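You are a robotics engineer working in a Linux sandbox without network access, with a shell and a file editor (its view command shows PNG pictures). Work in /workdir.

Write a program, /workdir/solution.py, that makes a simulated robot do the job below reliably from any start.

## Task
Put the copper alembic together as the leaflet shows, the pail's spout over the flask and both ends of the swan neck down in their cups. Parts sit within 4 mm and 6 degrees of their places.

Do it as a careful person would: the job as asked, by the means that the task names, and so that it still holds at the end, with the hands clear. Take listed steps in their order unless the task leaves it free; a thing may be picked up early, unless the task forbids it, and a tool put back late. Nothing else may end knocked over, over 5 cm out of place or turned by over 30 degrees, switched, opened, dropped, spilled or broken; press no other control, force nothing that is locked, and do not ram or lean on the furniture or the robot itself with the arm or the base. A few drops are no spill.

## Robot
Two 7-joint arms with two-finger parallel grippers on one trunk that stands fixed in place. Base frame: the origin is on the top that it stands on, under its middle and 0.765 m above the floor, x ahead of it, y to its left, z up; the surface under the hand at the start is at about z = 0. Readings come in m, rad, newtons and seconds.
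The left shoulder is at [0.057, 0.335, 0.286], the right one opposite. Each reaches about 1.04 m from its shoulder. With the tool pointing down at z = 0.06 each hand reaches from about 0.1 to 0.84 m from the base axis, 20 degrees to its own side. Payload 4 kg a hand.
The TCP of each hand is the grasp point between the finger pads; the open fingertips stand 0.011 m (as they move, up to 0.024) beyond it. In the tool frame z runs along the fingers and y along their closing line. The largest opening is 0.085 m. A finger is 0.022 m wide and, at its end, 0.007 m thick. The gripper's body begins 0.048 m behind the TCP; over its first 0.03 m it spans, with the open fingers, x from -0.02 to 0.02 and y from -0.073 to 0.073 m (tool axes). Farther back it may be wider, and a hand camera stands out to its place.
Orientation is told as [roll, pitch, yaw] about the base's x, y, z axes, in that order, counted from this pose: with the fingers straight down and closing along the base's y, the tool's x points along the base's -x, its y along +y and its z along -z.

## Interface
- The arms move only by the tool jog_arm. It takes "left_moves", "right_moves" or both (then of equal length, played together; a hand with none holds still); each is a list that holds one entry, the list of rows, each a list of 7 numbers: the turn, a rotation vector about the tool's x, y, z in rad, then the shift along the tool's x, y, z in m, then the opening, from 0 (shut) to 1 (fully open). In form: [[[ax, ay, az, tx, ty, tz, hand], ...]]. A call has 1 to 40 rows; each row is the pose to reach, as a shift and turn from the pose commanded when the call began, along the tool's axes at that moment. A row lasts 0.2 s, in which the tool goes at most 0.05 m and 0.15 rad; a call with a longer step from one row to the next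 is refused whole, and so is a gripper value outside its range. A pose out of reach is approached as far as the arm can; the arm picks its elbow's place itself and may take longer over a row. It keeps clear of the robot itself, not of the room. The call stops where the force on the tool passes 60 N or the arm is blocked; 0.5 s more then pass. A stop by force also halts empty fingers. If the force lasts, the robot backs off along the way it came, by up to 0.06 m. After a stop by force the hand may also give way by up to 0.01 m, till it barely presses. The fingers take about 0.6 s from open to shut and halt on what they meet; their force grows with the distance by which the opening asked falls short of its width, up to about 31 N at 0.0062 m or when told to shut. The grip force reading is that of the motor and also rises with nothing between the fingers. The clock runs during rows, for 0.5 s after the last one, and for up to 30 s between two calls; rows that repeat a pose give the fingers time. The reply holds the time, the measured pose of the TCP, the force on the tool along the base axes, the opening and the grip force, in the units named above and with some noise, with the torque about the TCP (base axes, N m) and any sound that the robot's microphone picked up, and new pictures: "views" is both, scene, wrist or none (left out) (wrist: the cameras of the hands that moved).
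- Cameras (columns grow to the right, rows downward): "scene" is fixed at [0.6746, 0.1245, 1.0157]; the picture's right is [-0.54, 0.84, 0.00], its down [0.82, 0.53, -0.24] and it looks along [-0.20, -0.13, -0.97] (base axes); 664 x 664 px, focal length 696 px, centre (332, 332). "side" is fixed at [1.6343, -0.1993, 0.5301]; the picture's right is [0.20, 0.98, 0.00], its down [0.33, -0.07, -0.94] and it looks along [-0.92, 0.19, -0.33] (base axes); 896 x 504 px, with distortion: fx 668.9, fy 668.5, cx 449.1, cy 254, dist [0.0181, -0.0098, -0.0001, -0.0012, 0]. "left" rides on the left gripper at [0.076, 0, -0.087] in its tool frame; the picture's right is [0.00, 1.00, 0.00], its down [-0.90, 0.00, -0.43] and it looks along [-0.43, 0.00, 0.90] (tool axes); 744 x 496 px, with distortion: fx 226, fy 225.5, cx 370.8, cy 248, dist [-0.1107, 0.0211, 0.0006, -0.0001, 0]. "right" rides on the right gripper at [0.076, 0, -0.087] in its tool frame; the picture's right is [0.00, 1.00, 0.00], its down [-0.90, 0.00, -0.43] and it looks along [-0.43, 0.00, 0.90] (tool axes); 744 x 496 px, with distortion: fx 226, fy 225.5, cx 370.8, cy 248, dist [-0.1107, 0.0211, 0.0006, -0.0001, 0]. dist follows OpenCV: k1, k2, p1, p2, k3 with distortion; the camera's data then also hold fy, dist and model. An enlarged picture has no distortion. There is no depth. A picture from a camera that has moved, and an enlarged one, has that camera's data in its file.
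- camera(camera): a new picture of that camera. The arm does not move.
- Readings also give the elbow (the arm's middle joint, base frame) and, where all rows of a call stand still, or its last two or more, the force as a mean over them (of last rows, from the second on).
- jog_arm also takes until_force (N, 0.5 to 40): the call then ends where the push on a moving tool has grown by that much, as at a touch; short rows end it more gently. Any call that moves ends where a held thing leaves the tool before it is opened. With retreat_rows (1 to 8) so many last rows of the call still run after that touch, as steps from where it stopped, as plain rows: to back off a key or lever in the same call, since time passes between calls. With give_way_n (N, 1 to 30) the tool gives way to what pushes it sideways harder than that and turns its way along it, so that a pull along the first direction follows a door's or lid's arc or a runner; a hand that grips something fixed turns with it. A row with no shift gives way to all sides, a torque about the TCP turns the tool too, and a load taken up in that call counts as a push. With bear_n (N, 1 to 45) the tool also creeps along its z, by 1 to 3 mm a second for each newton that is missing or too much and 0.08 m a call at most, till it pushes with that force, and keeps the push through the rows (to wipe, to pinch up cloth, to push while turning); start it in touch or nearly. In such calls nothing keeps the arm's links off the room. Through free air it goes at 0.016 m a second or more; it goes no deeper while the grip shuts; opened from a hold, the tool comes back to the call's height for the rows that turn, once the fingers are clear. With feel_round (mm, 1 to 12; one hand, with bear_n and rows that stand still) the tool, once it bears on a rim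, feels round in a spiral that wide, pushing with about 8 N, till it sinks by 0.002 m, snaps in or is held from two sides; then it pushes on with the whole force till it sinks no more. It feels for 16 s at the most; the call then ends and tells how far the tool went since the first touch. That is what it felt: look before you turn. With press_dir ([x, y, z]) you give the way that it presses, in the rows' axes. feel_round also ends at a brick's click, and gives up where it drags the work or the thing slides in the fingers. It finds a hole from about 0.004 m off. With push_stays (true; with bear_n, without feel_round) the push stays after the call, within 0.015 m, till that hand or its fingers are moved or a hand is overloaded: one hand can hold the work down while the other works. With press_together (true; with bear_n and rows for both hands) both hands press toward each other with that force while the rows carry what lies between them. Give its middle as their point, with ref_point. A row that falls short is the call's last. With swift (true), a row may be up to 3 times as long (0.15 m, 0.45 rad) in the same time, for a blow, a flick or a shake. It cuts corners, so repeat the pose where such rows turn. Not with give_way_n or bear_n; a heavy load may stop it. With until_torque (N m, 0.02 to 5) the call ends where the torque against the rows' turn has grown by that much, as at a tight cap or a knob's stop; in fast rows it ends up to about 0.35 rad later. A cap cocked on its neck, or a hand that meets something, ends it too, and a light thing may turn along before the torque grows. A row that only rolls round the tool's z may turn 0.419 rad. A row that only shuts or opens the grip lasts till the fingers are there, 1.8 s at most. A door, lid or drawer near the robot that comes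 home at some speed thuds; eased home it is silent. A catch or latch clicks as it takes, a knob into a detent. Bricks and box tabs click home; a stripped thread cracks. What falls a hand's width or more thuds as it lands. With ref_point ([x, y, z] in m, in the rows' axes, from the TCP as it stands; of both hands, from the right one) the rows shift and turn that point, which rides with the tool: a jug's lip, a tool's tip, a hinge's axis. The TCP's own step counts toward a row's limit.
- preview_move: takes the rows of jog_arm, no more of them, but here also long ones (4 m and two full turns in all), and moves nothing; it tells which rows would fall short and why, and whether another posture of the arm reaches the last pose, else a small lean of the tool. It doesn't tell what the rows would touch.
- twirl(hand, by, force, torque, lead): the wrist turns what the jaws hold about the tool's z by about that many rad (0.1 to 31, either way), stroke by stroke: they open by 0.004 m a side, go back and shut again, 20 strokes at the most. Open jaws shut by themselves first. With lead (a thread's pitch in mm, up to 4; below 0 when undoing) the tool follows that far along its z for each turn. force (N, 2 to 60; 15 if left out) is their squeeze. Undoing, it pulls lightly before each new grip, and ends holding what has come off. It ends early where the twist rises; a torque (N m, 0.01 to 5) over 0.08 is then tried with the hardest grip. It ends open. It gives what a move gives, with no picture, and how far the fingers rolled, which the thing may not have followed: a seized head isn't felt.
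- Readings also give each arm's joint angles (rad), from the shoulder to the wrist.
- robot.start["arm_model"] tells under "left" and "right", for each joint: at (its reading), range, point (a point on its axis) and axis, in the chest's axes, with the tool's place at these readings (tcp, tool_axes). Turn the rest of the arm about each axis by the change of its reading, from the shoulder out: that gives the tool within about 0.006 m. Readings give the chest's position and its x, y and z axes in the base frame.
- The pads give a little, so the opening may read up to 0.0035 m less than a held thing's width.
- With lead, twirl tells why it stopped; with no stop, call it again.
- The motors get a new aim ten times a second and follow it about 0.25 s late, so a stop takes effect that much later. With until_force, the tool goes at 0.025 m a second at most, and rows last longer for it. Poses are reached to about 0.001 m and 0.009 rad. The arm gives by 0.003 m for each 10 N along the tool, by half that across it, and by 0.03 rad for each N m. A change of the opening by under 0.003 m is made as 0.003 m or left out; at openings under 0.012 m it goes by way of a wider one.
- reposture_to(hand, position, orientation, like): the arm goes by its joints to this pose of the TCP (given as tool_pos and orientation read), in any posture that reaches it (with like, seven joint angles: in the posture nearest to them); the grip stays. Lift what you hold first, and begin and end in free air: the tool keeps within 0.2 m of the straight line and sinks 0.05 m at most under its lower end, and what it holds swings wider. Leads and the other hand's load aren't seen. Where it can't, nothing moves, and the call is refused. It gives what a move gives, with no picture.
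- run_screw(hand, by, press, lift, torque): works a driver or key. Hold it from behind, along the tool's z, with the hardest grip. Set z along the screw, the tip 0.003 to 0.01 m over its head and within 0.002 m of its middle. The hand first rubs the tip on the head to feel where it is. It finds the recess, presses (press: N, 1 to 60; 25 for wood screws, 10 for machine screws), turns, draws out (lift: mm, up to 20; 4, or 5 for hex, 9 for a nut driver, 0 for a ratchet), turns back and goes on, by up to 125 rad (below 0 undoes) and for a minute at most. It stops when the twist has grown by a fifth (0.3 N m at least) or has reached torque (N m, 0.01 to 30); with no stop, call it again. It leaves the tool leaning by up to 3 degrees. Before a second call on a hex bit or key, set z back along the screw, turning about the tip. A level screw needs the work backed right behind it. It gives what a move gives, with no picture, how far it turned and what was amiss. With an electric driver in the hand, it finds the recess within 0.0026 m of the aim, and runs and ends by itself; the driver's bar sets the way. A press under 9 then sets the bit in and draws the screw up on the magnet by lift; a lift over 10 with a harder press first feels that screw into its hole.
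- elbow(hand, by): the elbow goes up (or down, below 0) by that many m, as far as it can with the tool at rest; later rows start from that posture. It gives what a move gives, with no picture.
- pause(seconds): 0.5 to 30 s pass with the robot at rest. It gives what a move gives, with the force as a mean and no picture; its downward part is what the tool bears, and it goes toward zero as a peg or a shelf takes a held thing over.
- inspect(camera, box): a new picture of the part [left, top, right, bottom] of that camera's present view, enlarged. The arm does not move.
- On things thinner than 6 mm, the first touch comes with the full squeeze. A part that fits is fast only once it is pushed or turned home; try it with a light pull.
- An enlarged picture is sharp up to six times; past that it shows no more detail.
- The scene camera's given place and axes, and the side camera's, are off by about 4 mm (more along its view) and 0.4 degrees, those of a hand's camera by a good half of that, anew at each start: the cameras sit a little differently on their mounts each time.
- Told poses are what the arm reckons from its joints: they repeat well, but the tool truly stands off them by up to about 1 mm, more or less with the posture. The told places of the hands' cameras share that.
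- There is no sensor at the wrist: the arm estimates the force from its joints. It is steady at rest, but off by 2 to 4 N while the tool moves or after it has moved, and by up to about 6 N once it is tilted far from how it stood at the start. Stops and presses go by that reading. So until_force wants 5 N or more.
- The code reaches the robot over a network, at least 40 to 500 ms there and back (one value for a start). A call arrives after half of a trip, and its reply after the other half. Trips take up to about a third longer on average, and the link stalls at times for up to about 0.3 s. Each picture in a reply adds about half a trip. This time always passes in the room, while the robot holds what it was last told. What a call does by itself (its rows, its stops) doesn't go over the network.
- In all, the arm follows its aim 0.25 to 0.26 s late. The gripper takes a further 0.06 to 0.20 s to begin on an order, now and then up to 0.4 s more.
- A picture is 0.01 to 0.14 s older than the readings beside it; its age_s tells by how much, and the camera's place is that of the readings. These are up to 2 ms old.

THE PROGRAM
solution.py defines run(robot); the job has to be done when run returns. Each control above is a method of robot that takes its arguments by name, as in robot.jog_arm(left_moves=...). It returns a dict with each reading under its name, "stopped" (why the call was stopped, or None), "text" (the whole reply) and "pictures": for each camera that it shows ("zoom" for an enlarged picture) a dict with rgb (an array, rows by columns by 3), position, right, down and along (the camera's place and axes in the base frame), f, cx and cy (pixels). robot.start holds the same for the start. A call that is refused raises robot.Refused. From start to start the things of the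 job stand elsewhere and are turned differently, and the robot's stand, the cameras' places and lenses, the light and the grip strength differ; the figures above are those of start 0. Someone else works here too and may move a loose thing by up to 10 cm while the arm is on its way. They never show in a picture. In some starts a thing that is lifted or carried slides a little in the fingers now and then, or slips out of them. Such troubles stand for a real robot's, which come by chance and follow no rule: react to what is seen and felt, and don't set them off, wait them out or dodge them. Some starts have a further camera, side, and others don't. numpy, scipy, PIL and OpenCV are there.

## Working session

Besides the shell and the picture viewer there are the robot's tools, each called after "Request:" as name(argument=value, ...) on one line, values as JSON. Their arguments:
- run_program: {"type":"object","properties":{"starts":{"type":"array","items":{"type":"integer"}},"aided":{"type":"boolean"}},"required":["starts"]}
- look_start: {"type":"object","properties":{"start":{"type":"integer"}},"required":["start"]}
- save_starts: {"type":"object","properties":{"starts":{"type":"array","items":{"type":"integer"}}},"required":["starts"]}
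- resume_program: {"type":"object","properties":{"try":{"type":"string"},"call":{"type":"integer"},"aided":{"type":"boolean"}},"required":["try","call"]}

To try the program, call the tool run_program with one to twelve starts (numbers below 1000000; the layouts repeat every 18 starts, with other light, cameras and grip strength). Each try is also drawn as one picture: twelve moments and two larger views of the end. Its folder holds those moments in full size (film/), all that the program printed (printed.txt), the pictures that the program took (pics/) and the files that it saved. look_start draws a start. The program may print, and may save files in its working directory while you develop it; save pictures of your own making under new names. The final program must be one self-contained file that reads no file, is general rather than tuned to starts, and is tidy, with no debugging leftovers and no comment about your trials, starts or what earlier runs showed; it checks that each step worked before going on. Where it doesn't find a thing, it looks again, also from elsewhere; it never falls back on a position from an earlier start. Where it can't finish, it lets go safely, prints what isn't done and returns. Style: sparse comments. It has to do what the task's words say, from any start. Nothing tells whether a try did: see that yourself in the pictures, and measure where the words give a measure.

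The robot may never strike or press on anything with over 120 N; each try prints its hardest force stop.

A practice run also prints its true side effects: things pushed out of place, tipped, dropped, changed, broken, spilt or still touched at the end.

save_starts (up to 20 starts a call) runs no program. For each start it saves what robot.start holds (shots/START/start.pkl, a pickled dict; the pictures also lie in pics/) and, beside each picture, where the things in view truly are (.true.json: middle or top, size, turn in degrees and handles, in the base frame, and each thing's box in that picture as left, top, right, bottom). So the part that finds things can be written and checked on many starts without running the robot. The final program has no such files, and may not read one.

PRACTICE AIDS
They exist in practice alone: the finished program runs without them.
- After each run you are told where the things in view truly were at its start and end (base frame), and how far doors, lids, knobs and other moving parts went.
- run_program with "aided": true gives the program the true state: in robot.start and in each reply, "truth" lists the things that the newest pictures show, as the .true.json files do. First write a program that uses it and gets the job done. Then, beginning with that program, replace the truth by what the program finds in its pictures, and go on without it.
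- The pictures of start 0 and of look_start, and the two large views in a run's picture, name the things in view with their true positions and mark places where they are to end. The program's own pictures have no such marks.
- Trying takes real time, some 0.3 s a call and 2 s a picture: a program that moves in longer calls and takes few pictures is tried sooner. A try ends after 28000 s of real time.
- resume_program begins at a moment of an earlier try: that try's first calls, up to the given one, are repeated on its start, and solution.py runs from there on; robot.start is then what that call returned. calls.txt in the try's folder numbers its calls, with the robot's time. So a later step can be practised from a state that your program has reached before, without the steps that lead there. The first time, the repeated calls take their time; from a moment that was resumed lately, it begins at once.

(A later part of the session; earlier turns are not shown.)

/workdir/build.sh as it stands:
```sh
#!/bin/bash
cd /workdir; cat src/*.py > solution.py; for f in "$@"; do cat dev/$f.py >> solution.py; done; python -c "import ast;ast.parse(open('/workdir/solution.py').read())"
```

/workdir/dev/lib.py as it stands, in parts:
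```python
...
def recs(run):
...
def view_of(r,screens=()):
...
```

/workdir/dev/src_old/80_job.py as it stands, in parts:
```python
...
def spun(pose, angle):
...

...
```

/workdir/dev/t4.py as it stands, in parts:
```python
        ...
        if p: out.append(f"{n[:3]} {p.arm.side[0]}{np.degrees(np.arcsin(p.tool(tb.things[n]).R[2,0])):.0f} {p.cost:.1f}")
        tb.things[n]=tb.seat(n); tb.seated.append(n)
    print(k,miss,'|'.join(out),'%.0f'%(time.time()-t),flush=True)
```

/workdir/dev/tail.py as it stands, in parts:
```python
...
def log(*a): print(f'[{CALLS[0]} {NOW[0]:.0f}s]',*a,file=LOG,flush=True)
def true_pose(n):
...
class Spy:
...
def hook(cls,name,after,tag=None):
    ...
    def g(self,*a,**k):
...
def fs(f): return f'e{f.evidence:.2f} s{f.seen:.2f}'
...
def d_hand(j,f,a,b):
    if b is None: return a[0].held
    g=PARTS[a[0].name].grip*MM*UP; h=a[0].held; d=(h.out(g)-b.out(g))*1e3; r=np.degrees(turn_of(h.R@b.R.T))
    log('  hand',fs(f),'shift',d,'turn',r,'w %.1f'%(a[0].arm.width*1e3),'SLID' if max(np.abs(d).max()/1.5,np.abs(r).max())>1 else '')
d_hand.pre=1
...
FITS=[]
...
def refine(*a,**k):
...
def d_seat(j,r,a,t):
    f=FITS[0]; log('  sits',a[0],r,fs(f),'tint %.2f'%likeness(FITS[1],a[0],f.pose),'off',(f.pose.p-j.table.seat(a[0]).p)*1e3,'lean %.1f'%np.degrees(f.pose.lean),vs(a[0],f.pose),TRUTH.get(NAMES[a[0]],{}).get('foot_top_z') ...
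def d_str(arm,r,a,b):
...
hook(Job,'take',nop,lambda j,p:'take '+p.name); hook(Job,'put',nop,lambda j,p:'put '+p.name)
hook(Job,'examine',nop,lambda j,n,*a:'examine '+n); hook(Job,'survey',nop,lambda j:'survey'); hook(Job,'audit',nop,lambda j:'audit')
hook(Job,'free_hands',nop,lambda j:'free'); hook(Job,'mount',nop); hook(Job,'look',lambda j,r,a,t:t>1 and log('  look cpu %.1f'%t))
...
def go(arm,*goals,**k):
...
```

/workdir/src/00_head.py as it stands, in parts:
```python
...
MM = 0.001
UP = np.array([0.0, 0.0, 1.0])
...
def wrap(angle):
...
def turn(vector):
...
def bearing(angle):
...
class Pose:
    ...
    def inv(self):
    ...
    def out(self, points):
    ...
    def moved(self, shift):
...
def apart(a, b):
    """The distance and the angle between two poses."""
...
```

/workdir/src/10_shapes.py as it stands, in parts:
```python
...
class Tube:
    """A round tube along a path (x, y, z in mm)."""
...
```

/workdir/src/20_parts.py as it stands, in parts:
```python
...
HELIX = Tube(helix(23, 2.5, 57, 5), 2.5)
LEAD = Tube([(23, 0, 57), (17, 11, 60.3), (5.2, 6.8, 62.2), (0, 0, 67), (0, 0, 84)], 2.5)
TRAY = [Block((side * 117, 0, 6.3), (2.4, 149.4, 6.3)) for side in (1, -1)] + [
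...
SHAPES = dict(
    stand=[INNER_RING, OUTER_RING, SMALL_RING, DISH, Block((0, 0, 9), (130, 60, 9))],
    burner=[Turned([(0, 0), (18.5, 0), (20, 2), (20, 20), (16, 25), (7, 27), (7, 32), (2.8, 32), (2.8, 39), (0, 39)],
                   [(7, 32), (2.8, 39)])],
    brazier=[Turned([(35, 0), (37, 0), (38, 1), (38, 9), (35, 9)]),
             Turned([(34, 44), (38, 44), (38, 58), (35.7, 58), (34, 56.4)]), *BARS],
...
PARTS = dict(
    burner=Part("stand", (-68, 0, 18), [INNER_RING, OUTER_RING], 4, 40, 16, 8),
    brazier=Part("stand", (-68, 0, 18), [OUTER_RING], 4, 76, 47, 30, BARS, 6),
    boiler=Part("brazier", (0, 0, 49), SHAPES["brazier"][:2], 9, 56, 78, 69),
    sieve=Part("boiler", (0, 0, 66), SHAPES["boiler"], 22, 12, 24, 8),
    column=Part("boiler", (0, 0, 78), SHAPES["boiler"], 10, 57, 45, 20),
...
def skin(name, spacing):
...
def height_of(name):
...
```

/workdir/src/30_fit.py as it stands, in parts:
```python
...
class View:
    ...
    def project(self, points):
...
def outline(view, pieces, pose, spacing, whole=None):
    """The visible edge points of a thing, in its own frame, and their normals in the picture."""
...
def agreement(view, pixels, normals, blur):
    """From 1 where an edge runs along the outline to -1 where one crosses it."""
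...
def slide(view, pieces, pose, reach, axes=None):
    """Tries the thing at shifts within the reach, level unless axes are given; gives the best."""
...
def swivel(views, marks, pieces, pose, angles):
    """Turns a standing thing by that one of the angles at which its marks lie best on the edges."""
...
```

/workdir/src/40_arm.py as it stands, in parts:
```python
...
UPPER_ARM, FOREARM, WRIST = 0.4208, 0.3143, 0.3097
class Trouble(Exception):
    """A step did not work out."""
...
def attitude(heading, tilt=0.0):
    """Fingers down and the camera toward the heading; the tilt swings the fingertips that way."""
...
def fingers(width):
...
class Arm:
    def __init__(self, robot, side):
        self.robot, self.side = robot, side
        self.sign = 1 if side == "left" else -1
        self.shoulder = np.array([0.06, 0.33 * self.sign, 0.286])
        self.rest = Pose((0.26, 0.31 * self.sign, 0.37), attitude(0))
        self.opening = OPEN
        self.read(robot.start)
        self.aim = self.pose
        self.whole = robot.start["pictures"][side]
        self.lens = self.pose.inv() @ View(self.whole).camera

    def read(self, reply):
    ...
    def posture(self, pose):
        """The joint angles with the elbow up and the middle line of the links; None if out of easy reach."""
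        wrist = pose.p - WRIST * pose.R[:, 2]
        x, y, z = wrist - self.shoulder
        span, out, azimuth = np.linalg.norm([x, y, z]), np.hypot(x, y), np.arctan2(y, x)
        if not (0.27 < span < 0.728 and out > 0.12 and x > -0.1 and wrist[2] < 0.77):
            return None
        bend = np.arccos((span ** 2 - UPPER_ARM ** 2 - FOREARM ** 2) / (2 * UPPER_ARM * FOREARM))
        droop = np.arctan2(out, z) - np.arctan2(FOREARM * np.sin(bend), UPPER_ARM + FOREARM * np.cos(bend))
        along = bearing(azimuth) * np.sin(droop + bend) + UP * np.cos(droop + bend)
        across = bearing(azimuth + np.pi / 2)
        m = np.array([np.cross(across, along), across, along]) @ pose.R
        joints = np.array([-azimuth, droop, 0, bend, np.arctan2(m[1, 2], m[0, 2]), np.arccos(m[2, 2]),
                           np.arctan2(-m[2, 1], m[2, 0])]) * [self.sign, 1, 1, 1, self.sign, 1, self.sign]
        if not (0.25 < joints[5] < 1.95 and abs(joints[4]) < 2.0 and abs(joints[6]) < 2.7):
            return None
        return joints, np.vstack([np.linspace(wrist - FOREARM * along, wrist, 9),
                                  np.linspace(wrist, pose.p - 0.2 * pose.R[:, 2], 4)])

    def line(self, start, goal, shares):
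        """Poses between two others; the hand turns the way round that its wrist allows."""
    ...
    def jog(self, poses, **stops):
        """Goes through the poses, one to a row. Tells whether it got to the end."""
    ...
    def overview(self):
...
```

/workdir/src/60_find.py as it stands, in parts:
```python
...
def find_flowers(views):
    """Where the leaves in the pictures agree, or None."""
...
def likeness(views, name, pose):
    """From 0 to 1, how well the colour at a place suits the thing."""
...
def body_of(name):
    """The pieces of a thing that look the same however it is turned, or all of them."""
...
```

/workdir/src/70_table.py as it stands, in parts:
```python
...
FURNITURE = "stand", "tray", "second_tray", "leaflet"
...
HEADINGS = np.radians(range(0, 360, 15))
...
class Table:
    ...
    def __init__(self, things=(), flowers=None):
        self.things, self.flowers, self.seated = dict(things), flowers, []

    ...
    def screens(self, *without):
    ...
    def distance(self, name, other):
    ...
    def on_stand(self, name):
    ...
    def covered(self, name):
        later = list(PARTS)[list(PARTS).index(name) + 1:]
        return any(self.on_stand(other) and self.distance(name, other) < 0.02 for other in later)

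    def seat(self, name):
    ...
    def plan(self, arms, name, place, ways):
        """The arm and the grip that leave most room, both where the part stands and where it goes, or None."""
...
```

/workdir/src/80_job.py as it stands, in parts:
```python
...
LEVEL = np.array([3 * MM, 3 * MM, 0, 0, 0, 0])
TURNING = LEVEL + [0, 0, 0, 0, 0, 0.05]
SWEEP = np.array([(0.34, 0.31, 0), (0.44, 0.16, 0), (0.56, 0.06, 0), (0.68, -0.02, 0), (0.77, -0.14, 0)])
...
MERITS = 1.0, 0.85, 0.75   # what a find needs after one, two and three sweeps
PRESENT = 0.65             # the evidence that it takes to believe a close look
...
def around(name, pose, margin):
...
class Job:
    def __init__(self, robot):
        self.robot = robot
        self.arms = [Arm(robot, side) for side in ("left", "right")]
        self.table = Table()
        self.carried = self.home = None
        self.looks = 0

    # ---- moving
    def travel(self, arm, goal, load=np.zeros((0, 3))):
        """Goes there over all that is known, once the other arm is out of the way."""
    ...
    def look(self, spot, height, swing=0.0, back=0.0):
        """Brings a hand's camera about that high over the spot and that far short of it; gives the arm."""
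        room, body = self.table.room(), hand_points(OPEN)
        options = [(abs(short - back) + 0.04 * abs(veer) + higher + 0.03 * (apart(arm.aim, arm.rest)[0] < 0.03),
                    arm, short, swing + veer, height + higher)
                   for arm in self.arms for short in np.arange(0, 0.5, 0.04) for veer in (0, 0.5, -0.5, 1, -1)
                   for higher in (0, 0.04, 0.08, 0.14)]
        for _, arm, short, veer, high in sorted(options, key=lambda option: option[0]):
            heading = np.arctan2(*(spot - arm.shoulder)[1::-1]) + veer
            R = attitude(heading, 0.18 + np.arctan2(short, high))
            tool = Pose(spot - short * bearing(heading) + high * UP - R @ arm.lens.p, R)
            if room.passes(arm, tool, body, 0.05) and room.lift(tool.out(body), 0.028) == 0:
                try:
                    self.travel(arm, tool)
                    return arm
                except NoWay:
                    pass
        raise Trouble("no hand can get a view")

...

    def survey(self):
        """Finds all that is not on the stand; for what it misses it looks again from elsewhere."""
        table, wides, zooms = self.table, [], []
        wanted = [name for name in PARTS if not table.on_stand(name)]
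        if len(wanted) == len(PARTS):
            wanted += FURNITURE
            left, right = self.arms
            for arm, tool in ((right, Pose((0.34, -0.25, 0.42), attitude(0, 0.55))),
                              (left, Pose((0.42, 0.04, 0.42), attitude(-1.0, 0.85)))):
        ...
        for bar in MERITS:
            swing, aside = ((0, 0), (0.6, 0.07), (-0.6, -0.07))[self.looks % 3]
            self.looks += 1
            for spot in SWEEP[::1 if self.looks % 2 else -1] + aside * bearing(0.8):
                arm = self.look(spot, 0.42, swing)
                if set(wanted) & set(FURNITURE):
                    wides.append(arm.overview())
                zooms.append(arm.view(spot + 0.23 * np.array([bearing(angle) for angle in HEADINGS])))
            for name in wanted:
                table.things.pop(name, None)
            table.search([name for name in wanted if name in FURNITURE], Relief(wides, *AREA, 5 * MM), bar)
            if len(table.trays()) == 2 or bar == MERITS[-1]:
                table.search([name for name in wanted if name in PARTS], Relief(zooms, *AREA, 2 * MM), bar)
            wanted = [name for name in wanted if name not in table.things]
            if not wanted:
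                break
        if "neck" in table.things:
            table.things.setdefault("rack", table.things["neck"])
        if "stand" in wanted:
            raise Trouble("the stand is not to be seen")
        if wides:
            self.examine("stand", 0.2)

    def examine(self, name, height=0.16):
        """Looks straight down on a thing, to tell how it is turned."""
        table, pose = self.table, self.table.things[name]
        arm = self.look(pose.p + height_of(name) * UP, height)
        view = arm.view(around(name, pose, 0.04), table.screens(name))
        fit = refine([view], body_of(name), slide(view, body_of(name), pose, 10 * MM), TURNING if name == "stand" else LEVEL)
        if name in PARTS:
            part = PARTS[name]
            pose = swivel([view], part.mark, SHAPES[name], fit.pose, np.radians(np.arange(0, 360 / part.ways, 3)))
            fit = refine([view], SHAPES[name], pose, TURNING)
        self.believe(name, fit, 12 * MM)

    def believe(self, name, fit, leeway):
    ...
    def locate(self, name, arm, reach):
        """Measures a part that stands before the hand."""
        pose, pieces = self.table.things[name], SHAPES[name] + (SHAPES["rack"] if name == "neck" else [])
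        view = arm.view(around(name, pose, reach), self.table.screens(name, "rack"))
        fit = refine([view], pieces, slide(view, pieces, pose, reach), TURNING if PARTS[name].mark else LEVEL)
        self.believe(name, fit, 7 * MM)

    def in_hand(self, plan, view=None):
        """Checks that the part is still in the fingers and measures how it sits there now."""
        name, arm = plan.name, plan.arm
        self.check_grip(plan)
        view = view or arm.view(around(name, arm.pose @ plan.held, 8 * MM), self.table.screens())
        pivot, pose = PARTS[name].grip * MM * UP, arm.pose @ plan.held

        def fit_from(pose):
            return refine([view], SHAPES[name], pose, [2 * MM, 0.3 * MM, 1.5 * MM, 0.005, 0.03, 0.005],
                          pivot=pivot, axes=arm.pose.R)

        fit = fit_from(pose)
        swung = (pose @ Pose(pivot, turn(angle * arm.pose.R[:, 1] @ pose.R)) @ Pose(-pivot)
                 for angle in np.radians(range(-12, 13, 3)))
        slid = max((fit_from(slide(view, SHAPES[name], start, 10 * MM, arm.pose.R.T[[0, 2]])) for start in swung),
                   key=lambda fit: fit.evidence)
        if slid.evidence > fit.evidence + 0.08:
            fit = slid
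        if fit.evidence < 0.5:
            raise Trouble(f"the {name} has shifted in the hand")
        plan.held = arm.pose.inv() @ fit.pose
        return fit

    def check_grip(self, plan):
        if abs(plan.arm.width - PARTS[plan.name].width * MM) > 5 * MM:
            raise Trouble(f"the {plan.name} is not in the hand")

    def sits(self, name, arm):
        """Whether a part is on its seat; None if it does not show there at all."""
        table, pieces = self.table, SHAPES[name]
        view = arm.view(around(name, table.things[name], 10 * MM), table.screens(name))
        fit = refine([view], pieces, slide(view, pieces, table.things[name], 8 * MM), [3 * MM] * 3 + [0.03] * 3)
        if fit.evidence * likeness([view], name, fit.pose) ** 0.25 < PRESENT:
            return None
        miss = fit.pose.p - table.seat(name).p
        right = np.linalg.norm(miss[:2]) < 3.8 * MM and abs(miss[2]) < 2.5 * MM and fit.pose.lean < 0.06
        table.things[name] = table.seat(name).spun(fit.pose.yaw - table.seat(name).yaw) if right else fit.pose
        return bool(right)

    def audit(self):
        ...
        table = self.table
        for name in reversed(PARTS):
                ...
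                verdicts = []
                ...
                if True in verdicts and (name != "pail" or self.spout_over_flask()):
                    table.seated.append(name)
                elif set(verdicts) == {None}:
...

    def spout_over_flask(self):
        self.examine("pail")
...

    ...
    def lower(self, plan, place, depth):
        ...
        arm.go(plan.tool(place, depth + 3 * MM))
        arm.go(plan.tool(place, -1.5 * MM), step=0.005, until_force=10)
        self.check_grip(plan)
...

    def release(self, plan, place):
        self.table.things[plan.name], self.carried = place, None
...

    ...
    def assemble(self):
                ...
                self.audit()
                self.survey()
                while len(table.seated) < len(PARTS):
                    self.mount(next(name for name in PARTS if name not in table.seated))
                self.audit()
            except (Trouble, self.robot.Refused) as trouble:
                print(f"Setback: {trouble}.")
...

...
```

```bash
cd /workdir && cat > dev/ed.py <<'EOF'
def sub(path,a,b,count=1):
    path='/workdir/'+path; s=open(path).read(); assert a in s,(path,a); open(path,'w').write(s.replace(a,b,count))
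def between(path,a,b,new):
    path='/workdir/'+path; s=open(path).read(); i=s.index(a); j=s.index(b,i); open(path,'w').write(s[:i]+new+s[j:])
EOF
cd dev && python - <<'EOF'
from ed import *
sub('src/40_arm.py','''        self.rest = Pose((0.26, 0.31 * self.sign, 0.37), attitude(0))
''','''        self.rest = Pose((0.27, 0.3 * self.sign, 0.38),
                         turn(-0.35 * self.sign * bearing(0.6 * self.sign)) @ attitude(0.6 * self.sign))
        self.partner = np.linspace(self.rest.out(-WRIST * UP), self.rest.p, 7) * [1, -1, 1]
''')
sub('src/40_arm.py','''        return joints, np.vstack([np.linspace(wrist - FOREARM * along, wrist, 9),
                                  np.linspace(wrist, pose.p - 0.2 * pose.R[:, 2], 4)])
''','''        line = np.vstack([np.linspace(wrist - FOREARM * along, wrist, 9), np.linspace(wrist, pose.p, 10)[1:]])
        return (joints, line[:12]) if np.linalg.norm(line[:, None] - self.partner, axis=2).min() > 0.21 else None
''')
sub('src/40_arm.py','''None if out of easy reach."""''','''None if out of easy reach
        or too near the other arm at its rest."""''')
sub('src/70_table.py','''        return any(self.on_stand(other) and self.distance(name, other) < 0.02 for other in later)
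''','''        over = [self.things[other].out(skin(other, 8 * MM)) for other in later if self.on_stand(other)]
        return any(np.linalg.norm((points - self.things[name].p)[:, :2], axis=1).min() < 0.012 for points in over)
''')
J='src/80_job.py'
sub(J,'''        options = [(abs(short - back) + 0.04 * abs(veer) + higher + 0.03 * (apart(arm.aim, arm.rest)[0] < 0.03),
                    arm, short, swing + veer, height + higher)
''','''        options = [(abs(short - back) + 0.04 * abs(veer) + higher + 0.03 * (apart(arm.aim, arm.rest)[0] < 0.03)
                    - 0.15 * arm.sign * spot[1], arm, short, swing + veer, height + higher)
''')
between(J,'    def survey(self)','            for name in wanted:','''    def survey(self, round):
        """Finds all that is not on the stand; for what it misses it looks again from elsewhere."""
        table, wides, zooms = self.table, [], []
        wanted = [name for name in PARTS if not table.on_stand(name)]
        if len(wanted) == len(PARTS):
            wanted += FURNITURE
            left, right = self.arms
            for arm, tool in ((right, Pose((0.34, -0.25, 0.42), attitude(0, 0.55))),
                              (left, Pose((0.42, 0.04, 0.42), attitude(-1.0, 0.85)))):
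                self.travel(arm, tool)
                wides.append(arm.overview())
            table.flowers = find_flowers(wides)
        for sweep, bar in enumerate(MERITS):
            if not wanted:
                break
            for spot in SWEEP[::(-1) ** sweep]:
                arm = self.look(spot, 0.42, *SLANTS[(round + sweep) % len(SLANTS)])
                if set(wanted) & set(FURNITURE):
                    wides.append(arm.overview())
                zooms.append(arm.view(spot + 0.23 * np.array([bearing(angle) for angle in HEADINGS])))
''')
sub(J,'''            wanted = [name for name in wanted if name not in table.things]
            if not wanted:
                break
''','''            wanted = [name for name in wanted if name not in table.things]
''')
sub(J,'survey(self, round)','survey(self, variant)'); sub(J,'(round + sweep)','(variant + sweep)')
sub(J,'AREA = ','SLANTS = (0, 0), (0.9, 0.12), (-0.9, 0.12)\nAREA = ')
sub(J,'        self.looks = 0\n','')
between(J,'        fit = refine([view], body_of(name), slide(view, body_of','        self.believe(name, fit, 12','''        pieces = [piece for piece in body_of(name) if piece is not HELIX]
        fit = refine([view], pieces, slide(view, pieces, pose, 10 * MM), LEVEL if name in PARTS else TURNING)
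        if name in PARTS:
            part = PARTS[name]
            pose = swivel([view], part.mark, SHAPES[name], fit.pose, np.radians(np.arange(0, 360 / part.ways, 2)))
            fit = refine([view], pieces + part.mark, pose, TURNING)
''')
sub(J,'''        pose, pieces = self.table.things[name], SHAPES[name] + (SHAPES["rack"] if name == "neck" else [])
''','''        pose, pieces = self.table.things[name], SHAPES[name]
        if name == "neck" and not self.table.on_stand(name):
            pieces = pieces + SHAPES["rack"]
''')
between(J,'    def in_hand(','    def check_grip','''    def side_view(self, name, pose, arm):
        """A hand sees the neck that it holds only edge on. The idle hand adds a picture, trued up on the helmet."""
        if name != "neck":
            return []
        idle, helmet = self.arms[arm is self.arms[0]], self.table.things["helmet"]
        view = idle.view(np.vstack([around(name, pose, 0.01), around("helmet", helmet, 0.01)]),
                         [(fingers(arm.width), arm.pose)])
        across = np.linalg.svd([helmet.p - view.camera.p])[2][::-1]
        fit = refine([view], SHAPES["helmet"], slide(view, SHAPES["helmet"], helmet, 6 * MM, across[:2]), LEVEL, axes=across.T)
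        view.camera = view.camera.moved(helmet.p - fit.pose.p)
        view.screens += self.table.screens(name)
        return [view] if fit.evidence > PRESENT else []

    def in_hand(self, plan, view=None):
        """Checks that the part is still in the fingers and measures how it sits there now."""
        self.check_grip(plan)
        name, tool = plan.name, plan.arm.pose
        pivot, pose = PARTS[name].grip * MM * UP, tool @ plan.held
        views = [view or plan.arm.view(around(name, pose, 8 * MM), self.table.screens())]
        views += self.side_view(name, pose, plan.arm)
        if name == "neck" and len(views) == 1:
            return None

        def fit_from(pose):
            return refine(views, SHAPES[name], pose, [2 * MM, 0.3 * MM, 1.5 * MM, 0.005, 0.03, 0.005],
                          pivot=pivot, axes=tool.R)

        swung = (pose @ Pose(pivot, turn(angle * tool.R[:, 1] @ pose.R)) @ Pose(-pivot)
                 for angle in np.radians(range(-12, 13, 3)))
        fit, slid = fit_from(pose), max((fit_from(slide(views[-1], SHAPES[name], start, 10 * MM, tool.R.T[[0, 2]]))
                                         for start in swung), key=lambda fit: fit.evidence)
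        if slid.evidence > fit.evidence + 0.1:
            fit = slid
        if fit.evidence < 0.5:
            raise Trouble(f"the {name} has shifted in the hand")
        plan.held = tool.inv() @ fit.pose
        return fit

''')
between(J,'    def sits(','    def spout_over_flask','''    def sits(self, name, arm, bar=PRESENT):
        """Whether a part is on its seat; None if it does not show there at all."""
        table, pieces, pose = self.table, SHAPES[name], self.table.things[name]
        views = [arm.view(around(name, pose, 10 * MM), table.screens(name)), *self.side_view(name, pose, arm)]
        fit = refine(views, pieces, slide(views[0], pieces, pose, 8 * MM), [3 * MM] * 3 + [0.03] * 3)
        if fit.evidence < bar:
            return None
        seat = Pose(table.seat(name).p).spun(fit.pose.yaw)
        miss = fit.pose.out(skin(name, 8 * MM)) - seat.out(skin(name, 8 * MM))
        right = bool(np.linalg.norm(miss[:, :2], axis=1).max() < 4.5 * MM and miss[:, 2].max() < 3.5 * MM)
        table.things[name] = seat if right else fit.pose
        return right

    def audit(self):
        """Looks from several sides at what lies topmost on the stand, and strikes off what is not on its seat."""
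        table = self.table
        for name in reversed(PARTS):
            if table.on_stand(name) and not table.covered(name):
                bar, verdicts = PRESENT if name in table.seated else 0.95, []
                for swing, _ in SLANTS:
                    if True not in verdicts:
                        arm = self.look(table.things[name].p + height_of(name) * UP, 0.16, swing, 0.08)
                        verdicts.append(self.sits(name, arm, bar))
                table.seated.discard(name)
                if True in verdicts and (name != "pail" or self.spout_over_flask()):
                    table.seated.add(name)
                elif set(verdicts) == {None}:
                    del table.things[name]

''')
between(J,'        arm.go(plan.tool(place, -1.5 * MM), step=0.005, until_force=10)','    def release','''        for stir in (1.3 * MM, 0):
            arm.go(plan.tool(place, -1.5 * MM), step=0.005, until_force=10)
            self.check_grip(plan)
            if arm.pose.p[2] > plan.tool(place, 2.2 * MM).p[2]:
                self.in_hand(plan)
            short = arm.pose.p[2] - plan.tool(place).p[2]
            if short < 2.2 * MM:
                return True
            if stir:
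                arm.jog([plan.tool(place.moved(stir * bearing(angle)), short - 2 * MM) for angle in HEADINGS[::2]])
        return False

''')
sub(J,'table.seated.append(name)','table.seated.add(name)')
sub('src/70_table.py','dict(things), flowers, []','dict(things), flowers, set()')
sub(J,'''                self.survey()
''','''                self.survey(max(setbacks.count(len(table.seated)) - 1, 0))
''')
sub(J,'''not in table.seated))
                self.audit()
''','''not in table.seated))
''')
sub('dev/tail.py',"hook(Job,'survey',nop,lambda j:'survey')","hook(Job,'survey',nop,lambda j,*a:'survey')")
sub('dev/tail.py',"    log('  hand',fs(f),","    log('  hand',f and fs(f),")
sub('dev/tail.py',"'tint %.2f'%likeness(FITS[1],a[0],f.pose),","")
sub('dev/t4.py','tb.seated.append(n)','tb.seated.add(n)')
EOF
cat > g5.py <<'EOF'
from lib import *
from scipy.optimize import minimize
D=[]
for run in ('013_start4','013_start13','013_start9'):
    for r in recs(run):
        if r['tag']=='examine coil':
            v=view_of(r); tp=true_pose(r['truth'],'coil'); P=SHAPES['coil'][:1]
            f=refine([v],P,slide(v,P,tp.moved([0.003,0.002,0]),10*MM),LEVEL); D.append((v,f.pose))
            p=swivel([v],[LEAD],SHAPES['coil'],f.pose.spun(1.0),np.radians(np.arange(0,360,2))); g=refine([v],P+[LEAD],p,TURNING)
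            print(run,'%.2f %.2f'%(f.evidence,g.evidence),(g.pose.p-tp.p)*1e3,np.degrees(wrap(np.array([p.yaw,g.pose.yaw])-tp.yaw)))
def mk(x): return Tube([(x[0],x[1],57),(x[2],x[3],60.3),(x[4],x[5],62.2),(0,0,67),(0,0,84)],2.5)
def cost(x,b):
    L=mk(x); s=0
    for v,p in D:
        P,N,_=outline(v,[L],p,1*MM,[SHAPES['coil'][0],L]); s-=agreement(v,v.project(p.out(P))[None],N,b).mean()
    return s/len(D)
x=np.array([23,0,17,11,5.2,6.8]); print(cost(x,1.5))
for b in (3,1.5): r=minimize(cost,x,args=(b,),method='Nelder-Mead',options=dict(initial_simplex=np.vstack([x,x+np.eye(6)*1.2]),maxfev=400)); x=r.x; print(r.fun,x)
EOF
export OMP_NUM_THREADS=1 OPENBLAS_NUM_THREADS=1; (python t4.py 0 9 > /tmp/a.txt 2>&1; python g5.py >/tmp/c.txt 2>&1) & python t4.py 9 18 > /tmp/b.txt 2>&1; wait; cat /tmp/a.txt /tmp/b.txt | sed 's/ -\?0\.[0-4]|/|/g' | cut -c1-150; cat /tmp/c.txt
```

```text
0 [] bur r20 1.0|bra l0|boi r10|sie l0 0.9|col r-10|hel r0|fla l10|pai l0|coi l0|nec l0 -0.0 18
3 [] bur r20 1.0|bra l10|boi r10|sie r0 0.9|col r-10|hel r0|fla l10|pai l0|coi l0|nec l0 -0.0 17
4 [] DETOUR boiler [579.  98.   0.]|bur r30 2.0|bra r20|boi l10|sie l0 1.0|col r-10|hel r0|fla l0|pai l0|coi l0|nec l10 0.0 15
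5 [] bur l0|bra r20|boi r20|sie l10 1.4|col r20|hel r0|fla l0|pai l0|coi l0|nec l0 -0.0 14
6 [] bur l0|bra r20|boi r10|sie r20 1.9|col r0|hel r0|fla l10|pai l0|coi l0|nec l0 0.0 15
7 [] bur r0|bra l20|boi r20|sie l0 1.0|col r10|hel r0|fla l-10 1.3|pai l0|coi l0|nec l0 -0.0 17
1 [] bur r20 1.3|bra r20|boi r10|sie r0 1.0|col r-10|hel r0|fla l10|pai l0|coi l0|nec l10 0.0 18
2 [] bur r10 0.5|bra l10|boi r10|sie r0 0.9|col r-10|hel r0|fla l0|pai l0|coi l-10|nec l0 -0.0 17
8 [] bur r0|bra l30|boi r20|sie r-10 1.4|col r20|hel r0|fla l10|pai l0|coi l0|nec l10 0.0 16
9 [] bur r0|bra r10|boi r10|sie r0 0.9|col l10|hel r0|fla l10|pai l0|coi l0|nec l0 -0.0 17
10 [] bur l0|bra r20|boi r20|sie r30 2.2|col r10|hel r0|fla l10|pai l0|coi l0|nec l0 -0.0 17
11 [] bur l0|bra l40 1.0|boi r20|sie l0 0.9|col r20|hel r0|DETOUR flask [644. 231.   0.]|fla l10|pai l0|coi l0|nec l0 -0.1 21
12 [] bur l30 1.5|bra l0|boi r20|sie l10 1.5|col r20|hel r0|fla l10|pai l0|coi l0|nec l0 -0.1 17
13 [] bur l40 3.5|bra l20|boi r20|sie l0 0.9|col r20|hel r0|fla l10|pai l0|coi l0|nec l0 -0.1 19
14 [] bur r20 1.0|bra r0|boi r10|sie l0 1.1|col r-10|hel r0|fla l10|pai l0|coi l0|nec l10 0.0 18
15 [] bur r0|bra l10|boi r10|sie r0 0.9|col r-10|hel r0|fla l10|pai l0|coi l0|nec l0 0.0 16
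16 [] bur l10 0.5|bra r30 0.5|boi r20|sie r0 1.0|col r-10|hel r0|fla l0|pai l0|coi l0|nec l0 -0.0 17
17 [] bur r20 1.0|bra r10|boi r10|sie l0 0.9|col r-10|hel r0|fla l10|pai l0|coi l0|nec l0 -0.0 16
013_start4 1.26 1.08 [0.36 0.21 0.  ] [-0.7  -0.34]
013_start13 1.38 1.23 [0.04 0.18 0.  ] [3.3  3.38]
013_start13 1.37 1.22 [ 0.61 -0.29  0.  ] [-0.7   0.07]
013_start9 1.39 1.25 [-0.57 -0.3   0.  ] [3.3  2.84]
-0.32458878
-0.3431633412837982 [23.11 -0.82 17.53 12.34  4.55  6.27]
-0.3481970429420471 [23.19  0.04 17.63 12.21  4.4   6.44]
```

```bash
cd /workdir && sed -i 's/(17, 11, 60.3), (5.2, 6.8, 62.2)/(17.6, 12.2, 60.3), (4.4, 6.4, 62.2)/' src/20_parts.py && ./build.sh tail && cat > dev/show.sh <<'EOF'
#!/bin/bash
# brief log: troubles, slides, searches and weak evidence
for r in "$@"; do echo "== $r"; cut -c1-215 /workdir/runs/$r/log.txt | awk '
/straighten|calib|PLAN .* cost/ {next}
/SEARCH/ { if ($0 ~ /MISS| E[0-9]|NOLEAD/) print; next }
/guarded True/ {next}
/the force on the tool changed/ {next}
/  see |  hand |  sits / { if ($0 ~ / e0\.[0-7]| e-|SLID|None|False/) print; next }
{print}'; done
EOF
chmod +x dev/show.sh
```

```text
(no output)
```

Request:
run_program(starts=[11,13,9,36], aided=true)

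```text
start 11: the program ran to its end; ended at 729 s after 306 calls; force stops 0; side effects: none; picture: runs/015_start11/film.png
truly, at the start (base frame, m): alembic stand middle [0.472, 0.052, 0.049], turned 135.0 degrees; spirit burner middle [0.703, 0.141, 0.02], turned -158.0 degrees; onion helmet middle [0.652, -0.051, 0.042], turned 134.0 degrees; iron brazier ring middle [0.868, 0.015, 0.037], turned 153.0 degrees; lavender column middle [0.713, -0.138, 0.038], turned 134.0 degrees; copper boiler middle [0.795, -0.065, 0.052], turned 134.0 degrees; swan neck middle [0.31, 0.247, 0.075], turned 134.0 degrees; brass sieve middle [0.638, 0.069, 0.015], turned 102.0 degrees; cooling coil middle [0.369, 0.274, 0.061], turned 87.0 degrees; cooling pail middle [0.428, 0.394, 0.046], turned 75.0 degrees; blue glass flask middle [0.27, 0.382, 0.036], turned -98.0 degrees; alembic leaflet middle [0.323, -0.094, 0.133], turned 141.0 degrees; alembic part tray middle [0.379, 0.355, 0.043], turned 134.0 degrees; flower bunch middle [0.606, -0.35, 0.254], turned 45.0 degrees; flower jug middle [0.633, -0.352, 0.101], turned -5.0 degrees; alembic part tray middle [0.769, -0.035, 0.007], turned 134.0 degrees
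truly, at the end (base frame, m): alembic stand middle [0.472, 0.052, 0.049], turned 135.0 degrees; spirit burner middle [0.52, 0.005, 0.038], turned -141.0 degrees; onion helmet middle [0.523, 0.005, 0.229], turned 130.0 degrees; iron brazier ring middle [0.521, 0.005, 0.047], turned 75.0 degrees; lavender column middle [0.523, 0.004, 0.175], turned 149.0 degrees; copper boiler middle [0.522, 0.005, 0.111], turned -166.0 degrees; swan neck middle [0.483, 0.045, 0.251], turned 135.0 degrees; brass sieve middle [0.524, 0.006, 0.148], turned 103.0 degrees; cooling coil middle [0.442, 0.084, 0.147], turned 141.0 degrees; cooling pail middle [0.43, 0.094, 0.13], turned 136.0 degrees; blue glass flask middle [0.399, 0.123, 0.046], turned -37.0 degrees; flower bunch middle [0.606, -0.35, 0.254], turned 45.0 degrees; alembic leaflet middle [0.323, -0.094, 0.133], turned 141.0 degrees; alembic part tray middle [0.379, 0.355, 0.043], turned 134.0 degrees
Setback: the burner is not where it was.
The alembic is put together.

start 13: the program ran to its end; ended at 1163 s after 435 calls; force stops 0; side effects: none; picture: runs/015_start13/film.png
truly, at the start (base frame, m): alembic stand middle [0.486, 0.072, 0.049], turned 135.0 degrees; spirit burner middle [0.867, -0.009, 0.028], turned 134.0 degrees; onion helmet middle [0.643, -0.057, 0.042], turned 134.0 degrees; iron brazier ring middle [0.787, 0.067, 0.037], turned 134.0 degrees; lavender column middle [0.703, -0.145, 0.038], turned 134.0 degrees; copper boiler middle [0.786, -0.073, 0.052], turned 134.0 degrees; swan neck middle [0.31, 0.247, 0.075], turned 134.0 degrees; brass sieve middle [0.719, 0.175, 0.015], turned -87.0 degrees; cooling coil middle [0.483, 0.339, 0.061], turned 145.0 degrees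; cooling pail middle [0.419, 0.427, 0.046], turned -155.0 degrees; blue glass flask middle [0.325, 0.366, 0.036], turned -166.0 degrees; flower bunch middle [0.606, -0.35, 0.254], turned 45.0 degrees; teapot lid middle [0.711, -0.69, 0.146], turned 45.0 degrees; alembic part tray middle [0.379, 0.355, 0.043], turned 134.0 degrees; flower jug middle [0.633, -0.352, 0.101], turned -5.0 degrees; teapot middle [0.715, -0.685, 0.074], turned 41.0 degrees
truly, at the end (base frame, m): alembic stand middle [0.486, 0.072, 0.049], turned 135.0 degrees; spirit burner middle [0.534, 0.024, 0.038], turned 74.0 degrees; onion helmet middle [0.536, 0.024, 0.229], turned 134.0 degrees; iron brazier ring middle [0.535, 0.026, 0.047], turned 136.0 degrees; lavender column middle [0.535, 0.025, 0.175], turned 179.0 degrees; copper boiler middle [0.535, 0.025, 0.111], turned -166.0 degrees; swan neck middle [0.449, -0.038, 0.025], turned 110.0 degrees; brass sieve middle [0.534, 0.025, 0.148], turned -87.0 degrees; cooling coil middle [0.455, 0.103, 0.147], turned 138.0 degrees; cooling pail middle [0.443, 0.114, 0.13], turned 136.0 degrees; blue glass flask middle [0.414, 0.145, 0.046], turned -136.0 degrees; flower bunch middle [0.606, -0.35, 0.254], turned 45.0 degrees; alembic part tray middle [0.379, 0.355, 0.043], turned 134.0 degrees; alembic leaflet middle [0.327, -0.062, 0.133], turned 134.0 degrees
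Setback: the neck does not sit right.
Setback: the neck is not to be seen.
Setback: the neck is not to be seen.
Setback: the neck is not to be seen.
Setback: the neck is not to be seen.
Not in place: neck.

start 9: the program ran to its end; ended at 503 s after 235 calls; force stops 0; side effects: none; picture: runs/015_start9/film.png
truly, at the start (base frame, m): alembic stand middle [0.44, -0.04, 0.049], turned 135.0 degrees; spirit burner middle [0.597, 0.011, 0.02], turned 145.0 degrees; onion helmet middle [0.608, -0.163, 0.042], turned 134.0 degrees; iron brazier ring middle [0.752, -0.039, 0.037], turned 134.0 degrees; lavender column middle [0.685, 0.046, 0.03], turned 78.0 degrees; copper boiler middle [0.729, -0.21, 0.052], turned 122.0 degrees; swan neck middle [0.274, 0.141, 0.075], turned 134.0 degrees; brass sieve middle [0.68, -0.094, 0.023], turned 134.0 degrees; cooling coil middle [0.363, 0.164, 0.061], turned 134.0 degrees; cooling pail middle [0.476, 0.288, 0.046], turned 8.0 degrees; blue glass flask middle [0.309, 0.281, 0.036], turned 11.0 degrees; alembic leaflet middle [0.264, -0.227, 0.133], turned 123.0 degrees; alembic part tray middle [0.344, 0.249, 0.043], turned 134.0 degrees; flower bunch middle [0.57, -0.456, 0.254], turned 45.0 degrees; flower jug middle [0.598, -0.458, 0.101], turned -5.0 degrees; alembic part tray middle [0.725, -0.148, 0.007], turned 134.0 degrees
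truly, at the end (base frame, m): alembic stand middle [0.44, -0.04, 0.049], turned 135.0 degrees; spirit burner middle [0.489, -0.087, 0.038], turned 145.0 degrees; onion helmet middle [0.489, -0.088, 0.229], turned 135.0 degrees; iron brazier ring middle [0.488, -0.088, 0.047], turned 134.0 degrees; lavender column middle [0.488, -0.088, 0.175], turned 78.0 degrees; copper boiler middle [0.488, -0.088, 0.111], turned 152.0 degrees; swan neck middle [0.448, -0.049, 0.251], turned 136.0 degrees; brass sieve middle [0.488, -0.089, 0.148], turned 134.0 degrees; cooling coil middle [0.408, -0.01, 0.147], turned 134.0 degrees; cooling pail middle [0.397, 0.002, 0.13], turned 135.0 degrees; blue glass flask middle [0.368, 0.032, 0.046], turned 71.0 degrees; alembic leaflet middle [0.264, -0.227, 0.133], turned 123.0 degrees; flower bunch middle [0.57, -0.456, 0.254], turned 45.0 degrees; alembic part tray middle [0.344, 0.249, 0.043], turned 134.0 degrees
truly, parts that move: giftbox right inner wall turns from 90 (shut) to 0 (open) degrees: 0 at the start, 0 to 0 on the way, 0 at the end; giftbox right wall top turns from 90 (shut) to 0 (open) degrees: 0 at the start, 0 to 0 on the way, 0 at the end; giftbox right front ear turns from 90 (shut) to 0 (open) degrees: 0 at the start, 0 to 0 on the way, 0 at the end
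The alembic is put together.

start 36: the program ran to its end; ended at 589 s after 199 calls; force stops 0; side effects: none; picture: runs/015_start36/film.png
truly, at the start (base frame, m): alembic stand middle [0.459, -0.029, 0.049], turned 134.0 degrees; spirit burner middle [0.832, -0.115, 0.028], turned 134.0 degrees; onion helmet middle [0.608, -0.163, 0.042], turned 134.0 degrees; iron brazier ring middle [0.607, 0.017, 0.029], turned -163.0 degrees; lavender column middle [0.668, -0.251, 0.038], turned 134.0 degrees; copper boiler middle [0.75, -0.179, 0.052], turned 134.0 degrees; swan neck middle [0.274, 0.141, 0.075], turned 134.0 degrees; brass sieve middle [0.702, 0.076, 0.015], turned -84.0 degrees; cooling coil middle [0.338, 0.187, 0.061], turned 111.0 degrees; cooling pail middle [0.418, 0.312, 0.046], turned 152.0 degrees; blue glass flask middle [0.292, 0.291, 0.036], turned -31.0 degrees; alembic leaflet middle [0.279, -0.218, 0.133], turned 137.0 degrees; alembic part tray middle [0.344, 0.249, 0.043], turned 134.0 degrees; flower bunch middle [0.57, -0.456, 0.254], turned 45.0 degrees; flower jug middle [0.598, -0.458, 0.101], turned -5.0 degrees; alembic part tray middle [0.725, -0.148, 0.007], turned 134.0 degrees
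truly, at the end (base frame, m): alembic stand middle [0.459, -0.029, 0.049], turned 134.0 degrees; spirit burner middle [0.506, -0.078, 0.038], turned 177.0 degrees; onion helmet middle [0.608, -0.163, 0.042], turned 134.0 degrees; iron brazier ring middle [0.607, 0.017, 0.029], turned -163.0 degrees; lavender column middle [0.668, -0.251, 0.038], turned 134.0 degrees; copper boiler middle [0.75, -0.179, 0.052], turned 134.0 degrees; swan neck middle [0.274, 0.141, 0.075], turned 134.0 degrees; brass sieve middle [0.702, 0.076, 0.015], turned -84.0 degrees; cooling coil middle [0.338, 0.187, 0.061], turned 111.0 degrees; cooling pail middle [0.418, 0.312, 0.046], turned 152.0 degrees; blue glass flask middle [0.292, 0.291, 0.036], turned -31.0 degrees; alembic leaflet middle [0.279, -0.218, 0.133], turned 137.0 degrees; flower bunch middle [0.57, -0.456, 0.254], turned 45.0 degrees; alembic part tray middle [0.344, 0.249, 0.043], turned 134.0 degrees
truly, parts that move: giftbox right front ear turns from 90 (shut) to 0 (open) degrees: 0 at the start, 0 to 0 on the way, 0 at the end; giftbox right inner wall turns from 90 (shut) to 0 (open) degrees: 0 at the start, 0 to 0 on the way, 0 at the end
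Setback: the brazier is not where it was.
Setback: the brazier is not where it was.
Setback: the brazier is not where it was.
Setback: the brazier is not where it was.
Setback: the brazier is not where it was.
Not in place: brazier, boiler, sieve, column, helmet, flask, pail, coil, neck.
```

```bash
cd /workdir && dev/show.sh 015_start11 015_start9 015_start36 | cut -c1-200 | head -70; echo; cut -c1-220 runs/015_start13/log.txt | sed -n '/PLAN neck/,$p' | grep -v straighten | head -30; grep -A14 "PLAN neck" runs/015_start9/log.txt | grep "hand\|sits\|guard" | cut -c1-160;  grep -A14 "PLAN neck" runs/015_start11/log.txt | grep "hand\|sits\|guard" | cut -c1-160
```

```text
== 015_start11
[39 93s] SEARCH 1.0 burn 103|braz 177|boil 154|siev 144|colu 200|helm 158|flas 86 MISS|pail 179|coil 128|neck 148 cpu 17
[59 173s]    MOVED spirit burner [0.703, 0.141, 0.02] -158.0 -> [0.611, 0.137, 0.02] -142.0 0
[60 173s]   see take burner : burner e0.07 s1.00 shift [ 4.8  1.7 -0. ] vs truth [96.6  6.  -0. ] yaw 142
[60 173s] TROUBLE in believe : the burner is not where it was
[91 241s] SEARCH 1.0 burn 138|braz 175|boil 149|siev 150|colu 199|helm 157|flas 83 MISS|pail 176|coil 128|neck 142 cpu 17
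[292 706s]   hand e0.83 s1.00 shift [-5.7  0.1 -2.4] turn [-0.2  2.1 -0.3] w 10.0 SLID
[296 710s]   hand e0.96 s0.95 shift [ 1.9  0.3 -0.1] turn [-0.2  0.1 -0.3] w 10.0 SLID
[303 720s]   sits neck True e0.66 s1.00 off [ 2.8 -3.  -0.5] lean 0.1 vs truth [ 2.8 -3.9  0.5] yaw 1 [0.189, 0.314]
[306 729s] END real 1050 {'column', 'helmet', 'burner', 'sieve', 'boiler', 'flask', 'coil', 'pail', 'neck', 'brazier'} {'jog_arm': 723, 'reposture_to': 95, 'inspect': 88, 'camera': 20} cpu 98
== 015_start9
[144 335s]   hand e1.33 s0.88 shift [-0.2 -0.  -0.1] turn [ 0.  -1.2  0. ] w 19.1 SLID
[147 338s]   hand e1.26 s0.90 shift [-0.1  0.   0.3] turn [0.  1.2 0. ] w 19.1 SLID
[234 498s]   sits neck True e0.71 s1.00 off [ 0.8 -1.  -0. ] lean 0.1 vs truth [ 1.4 -0.9  1. ] yaw -0 [0.189, 0.314]
[235 503s] END real 779 {'sieve', 'helmet', 'neck', 'boiler', 'burner', 'pail', 'brazier', 'flask', 'coil', 'column'} {'jog_arm': 573, 'reposture_to': 42, 'inspect': 66, 'camera': 10} cpu 63
== 015_start36
[38 88s] SEARCH 1.0 stan 150|tray 142|seco 120|leaf 197 E4 cpu 14
[38 88s] SEARCH 1.0 burn 132|braz 166|boil 162|siev 132|colu 178|helm 154 E3|flas 103|pail 156|coil 102|neck 113 E3 cpu 17
[66 187s]   see take brazier : brazier e0.62 s1.00 shift [-2.2  0.1  0. ] vs truth [-2.2  0.2 -0. ] yaw 179
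[66 187s] TROUBLE in believe : the brazier is not where it was
[81 226s] SEARCH 1.0 braz 168|boil 161|siev 136|colu 176|helm 156|flas 101 E3|pail 159|coil 103|neck 119 E4 cpu 16
[87 262s]   see take brazier : brazier e0.62 s1.00 shift [-2.2  2.  -0. ] vs truth [-2.3  2.4 -0. ] yaw -179
[87 262s] TROUBLE in believe : the brazier is not where it was
[90 269s]   sits burner False e1.43 s1.00 off [-2.3  1.1  3.7] lean 0.4 vs truth [-3.2  1.7  3.7] yaw -133 [0.018, 0.057]
[102 290s] SEARCH 1.0 braz 166|boil 164|siev 119 E3|colu 176 E4|helm 163 E4|flas 116 E4|pail 158 E4|coil 116 E4|neck 134 E7 cpu 17
[104 311s]   see examine brazier : brazier e0.49 s1.00 shift [ 0.9 -1.3  0. ] vs truth [-1.1  0.1  0. ] yaw 179
[104 311s] TROUBLE in believe : the brazier is not where it was
[107 317s]   sits burner False e1.47 s1.00 off [-2.1  1.   3.4] lean 0.5 vs truth [-3.1  1.6  3.4] yaw -133 [0.018, 0.057]
[109 319s]   sits burner False e1.45 s1.00 off [-2.1  1.9  3.7] lean 0.6 vs truth [-3.1  2.6  3.7] yaw -133 [0.018, 0.057]
[112 331s]   sits burner False e1.47 s1.00 off [0.5 3.1 6.5] lean 1.2 vs truth [-0.5  3.8  6.5] yaw -133 [0.018, 0.057]
[125 364s] SEARCH 1.0 braz 167|boil 156|siev 125|colu 174|helm 151 E3|flas 99 MISS|pail 161|coil 99 MISS|neck 124 E4 cpu 16
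[147 442s]   see take burner : burner e0.79 s1.00 shift [ 1.8  1.2 -0. ] vs truth [4.8 3.7 6.5] yaw -133
[150 447s]   hand e1.18 s1.00 shift [-6.5  0.   6.8] turn [ 0.  -0.8  0. ] w 40.0 SLID
[165 480s]   see take brazier : brazier e0.64 s1.00 shift [-2.  -0.2 -0. ] vs truth [-2.4  0.3 -0. ] yaw 179
[165 480s] TROUBLE in believe : the brazier is not where it was
[180 519s] SEARCH 1.0 braz 167|boil 161|siev 137|colu 171|helm 154|flas 108 E3|pail 161|coil 99 MISS|neck 121 E4 cpu 17
[196 578s]   see examine brazier : brazier e0.62 s1.00 shift [-0.5  0.9  0. ] vs truth [-1.9  0.7  0. ] yaw 180
[196 578s] TROUBLE in believe : the brazier is not where it was
[199 589s] END real 764 {'burner'} {'jog_arm': 455, 'reposture_to': 87, 'inspect': 78, 'camera': 12} cpu 122

[228 541s] PLAN neck left [309. 246. 136.] head -47->-44 tilt -0 cost -0.08 cpu 0.1
[230 545s]   see take neck : neck e1.04 s1.00 shift [0.7 0.  0. ] vs truth [ 0.  -0.6  0. ] yaw -0
[232 551s]   guarded True err [ 0.1 -0.2  0.2] F [-0.3  1.6  1.2]
[233 551s]   see take neck : neck e1.07 s1.00 shift [-0.1 -0.3  0. ] vs truth [-0.  -0.9  0. ] yaw -0
[237 560s]   hand e0.91 s1.00 shift [-2.5 -0.1  0.7] turn [-0.   0.6 -0.2] w 10.4 SLID
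[237 560s]   see put neck : coil e1.18 s1.00 shift [ 1. -1.  0.] vs truth [ 0.7 -0.6  1. ] yaw -3
[237 560s]   see put neck : helmet e1.08 s1.00 shift [ 0.7 -1.4  0. ] vs truth [-0.2 -0.7  0. ] yaw -134
[241 565s]   hand e0.88 s1.00 shift [ 0.6 -0.1  0.4] turn [0.  0.5 0.1] w 10.4 
[243 570s]   guarded True err [0.2 0.3 0. ] F [-0.1  1.1  1.7]
[248 576s]   sits neck None e0.64 s1.00 off [ 2.4 -0.9 -0. ] lean 0.4 vs truth [ 2.2 -0.6  1. ] yaw -0 [0.189, 0.314]
[248 576s] TROUBLE in put : the neck does not sit right
[251 580s]   sits neck None e0.82 s0.95 off [ 0.6 -0.2 -0.8] lean 0.8 vs truth [0.4 0.1 0.2] yaw -0 [0.189, 0.314]
[255 587s]   sits neck None e0.94 s0.96 off [ 0.2 -1.1 -0.5] lean 0.3 vs truth [-0.1 -0.8  0.5] yaw -0 [0.189, 0.314]
[259 598s]   sits neck None e0.85 s0.95 off [ 1.2 -0.5 -0.9] lean 0.6 vs truth [ 0.9 -0.1  0.1] yaw -0 [0.189, 0.314]
[262 610s]   sits coil True e0.88 s0.70 off [ 0.8 -0.6 -1.1] lean 0.1 vs truth [ 0.6 -0.2 -0.1] yaw -2 [0.094, 0.199]
[264 614s]   sits helmet True e0.92 s1.00 off [ 1.6 -1.7 -0.7] lean 0.3 vs truth [ 0.7  0.1 -0.7] yaw -134 [0.195, 0.263]
[275 635s] SEARCH 1.0 neck 66 MISS E187 cpu 11
[280 656s]    !! jog_arm None ['heard: thud'] at [0.4218, 0.0006, 0.3061] rows 8
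[285 662s] SEARCH 0.85 neck 83 MISS E68 cpu 12
[300 719s] SEARCH 0.75 neck 67 MISS E416 cpu 12
[300 719s] TROUBLE in mount : the neck is not to be seen
[305 751s]   sits coil True e1.07 s0.70 off [ 1.  -0.7 -1. ] lean 0.1 vs truth [ 0.7 -0.3  0. ] yaw -2 [0.094, 0.199]
[307 755s]   sits helmet True e1.45 s0.99 off [ 1.7 -1.8 -1.1] lean 0.4 vs truth [ 0.8 -0.1 -1.1] yaw -134 [0.195, 0.263]
[318 776s] SEARCH 1.0 neck 85 MISS E156 cpu 11
[334 833s] SEARCH 0.85 neck 71 MISS E418 cpu 11
[346 868s] SEARCH 0.75 neck 72 MISS E418 cpu 13
[346 868s] TROUBLE in mount : the neck is not to be seen
[349 890s]   sits coil True e1.07 s0.70 off [ 1.3 -0.5 -0.6] lean 0.2 vs truth [ 1.1 -0.1  0.4] yaw -2 [0.094, 0.199]
[351 893s]   sits helmet True e1.38 s1.00 off [ 1.4 -1.3  0.2] lean 0.2 vs truth [0.5 0.5 0.2] yaw -134 [0.195, 0.263]
[366 936s] SEARCH 1.0 neck 69 MISS E469 cpu 11
[218 476s]   guarded True err [-0.2 -0.5 -1.8] F [-1.  -0.5 -1. ]
[223 484s]   hand e0.90 s1.00 shift [-0.5 -0.  -0.1] turn [-0.1 -0.2  0.3] w 10.3 
[227 488s]   hand e1.00 s0.95 shift [ 0.3 -0.2  0.5] turn [ 0.4 -0.1  0. ] w 10.3 
[229 493s]   guarded True err [-0.6  0.4  0.7] F [-0.7  0.1  1.2]
[234 498s]   sits neck True e0.71 s1.00 off [ 0.8 -1.  -0. ] lean 0.1 vs truth [ 1.4 -0.9  1. ] yaw -0 [0.189, 0.314]
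[287 697s]   guarded True err [ 0.   0.2 -0.1] F [0.6 0.8 1.8]
[292 706s]   hand e0.83 s1.00 shift [-5.7  0.1 -2.4] turn [-0.2  2.1 -0.3] w 10.0 SLID
[296 710s]   hand e0.96 s0.95 shift [ 1.9  0.3 -0.1] turn [-0.2  0.1 -0.3] w 10.0 SLID
[298 715s]   guarded True err [-0.9  0.5  0.4] F [-0.3 -1.1  0.8]
[303 720s]   sits neck True e0.66 s1.00 off [ 2.8 -3.  -0.5] lean 0.1 vs truth [ 2.8 -3.9  0.5] yaw 1 [0.189, 0.314]
```

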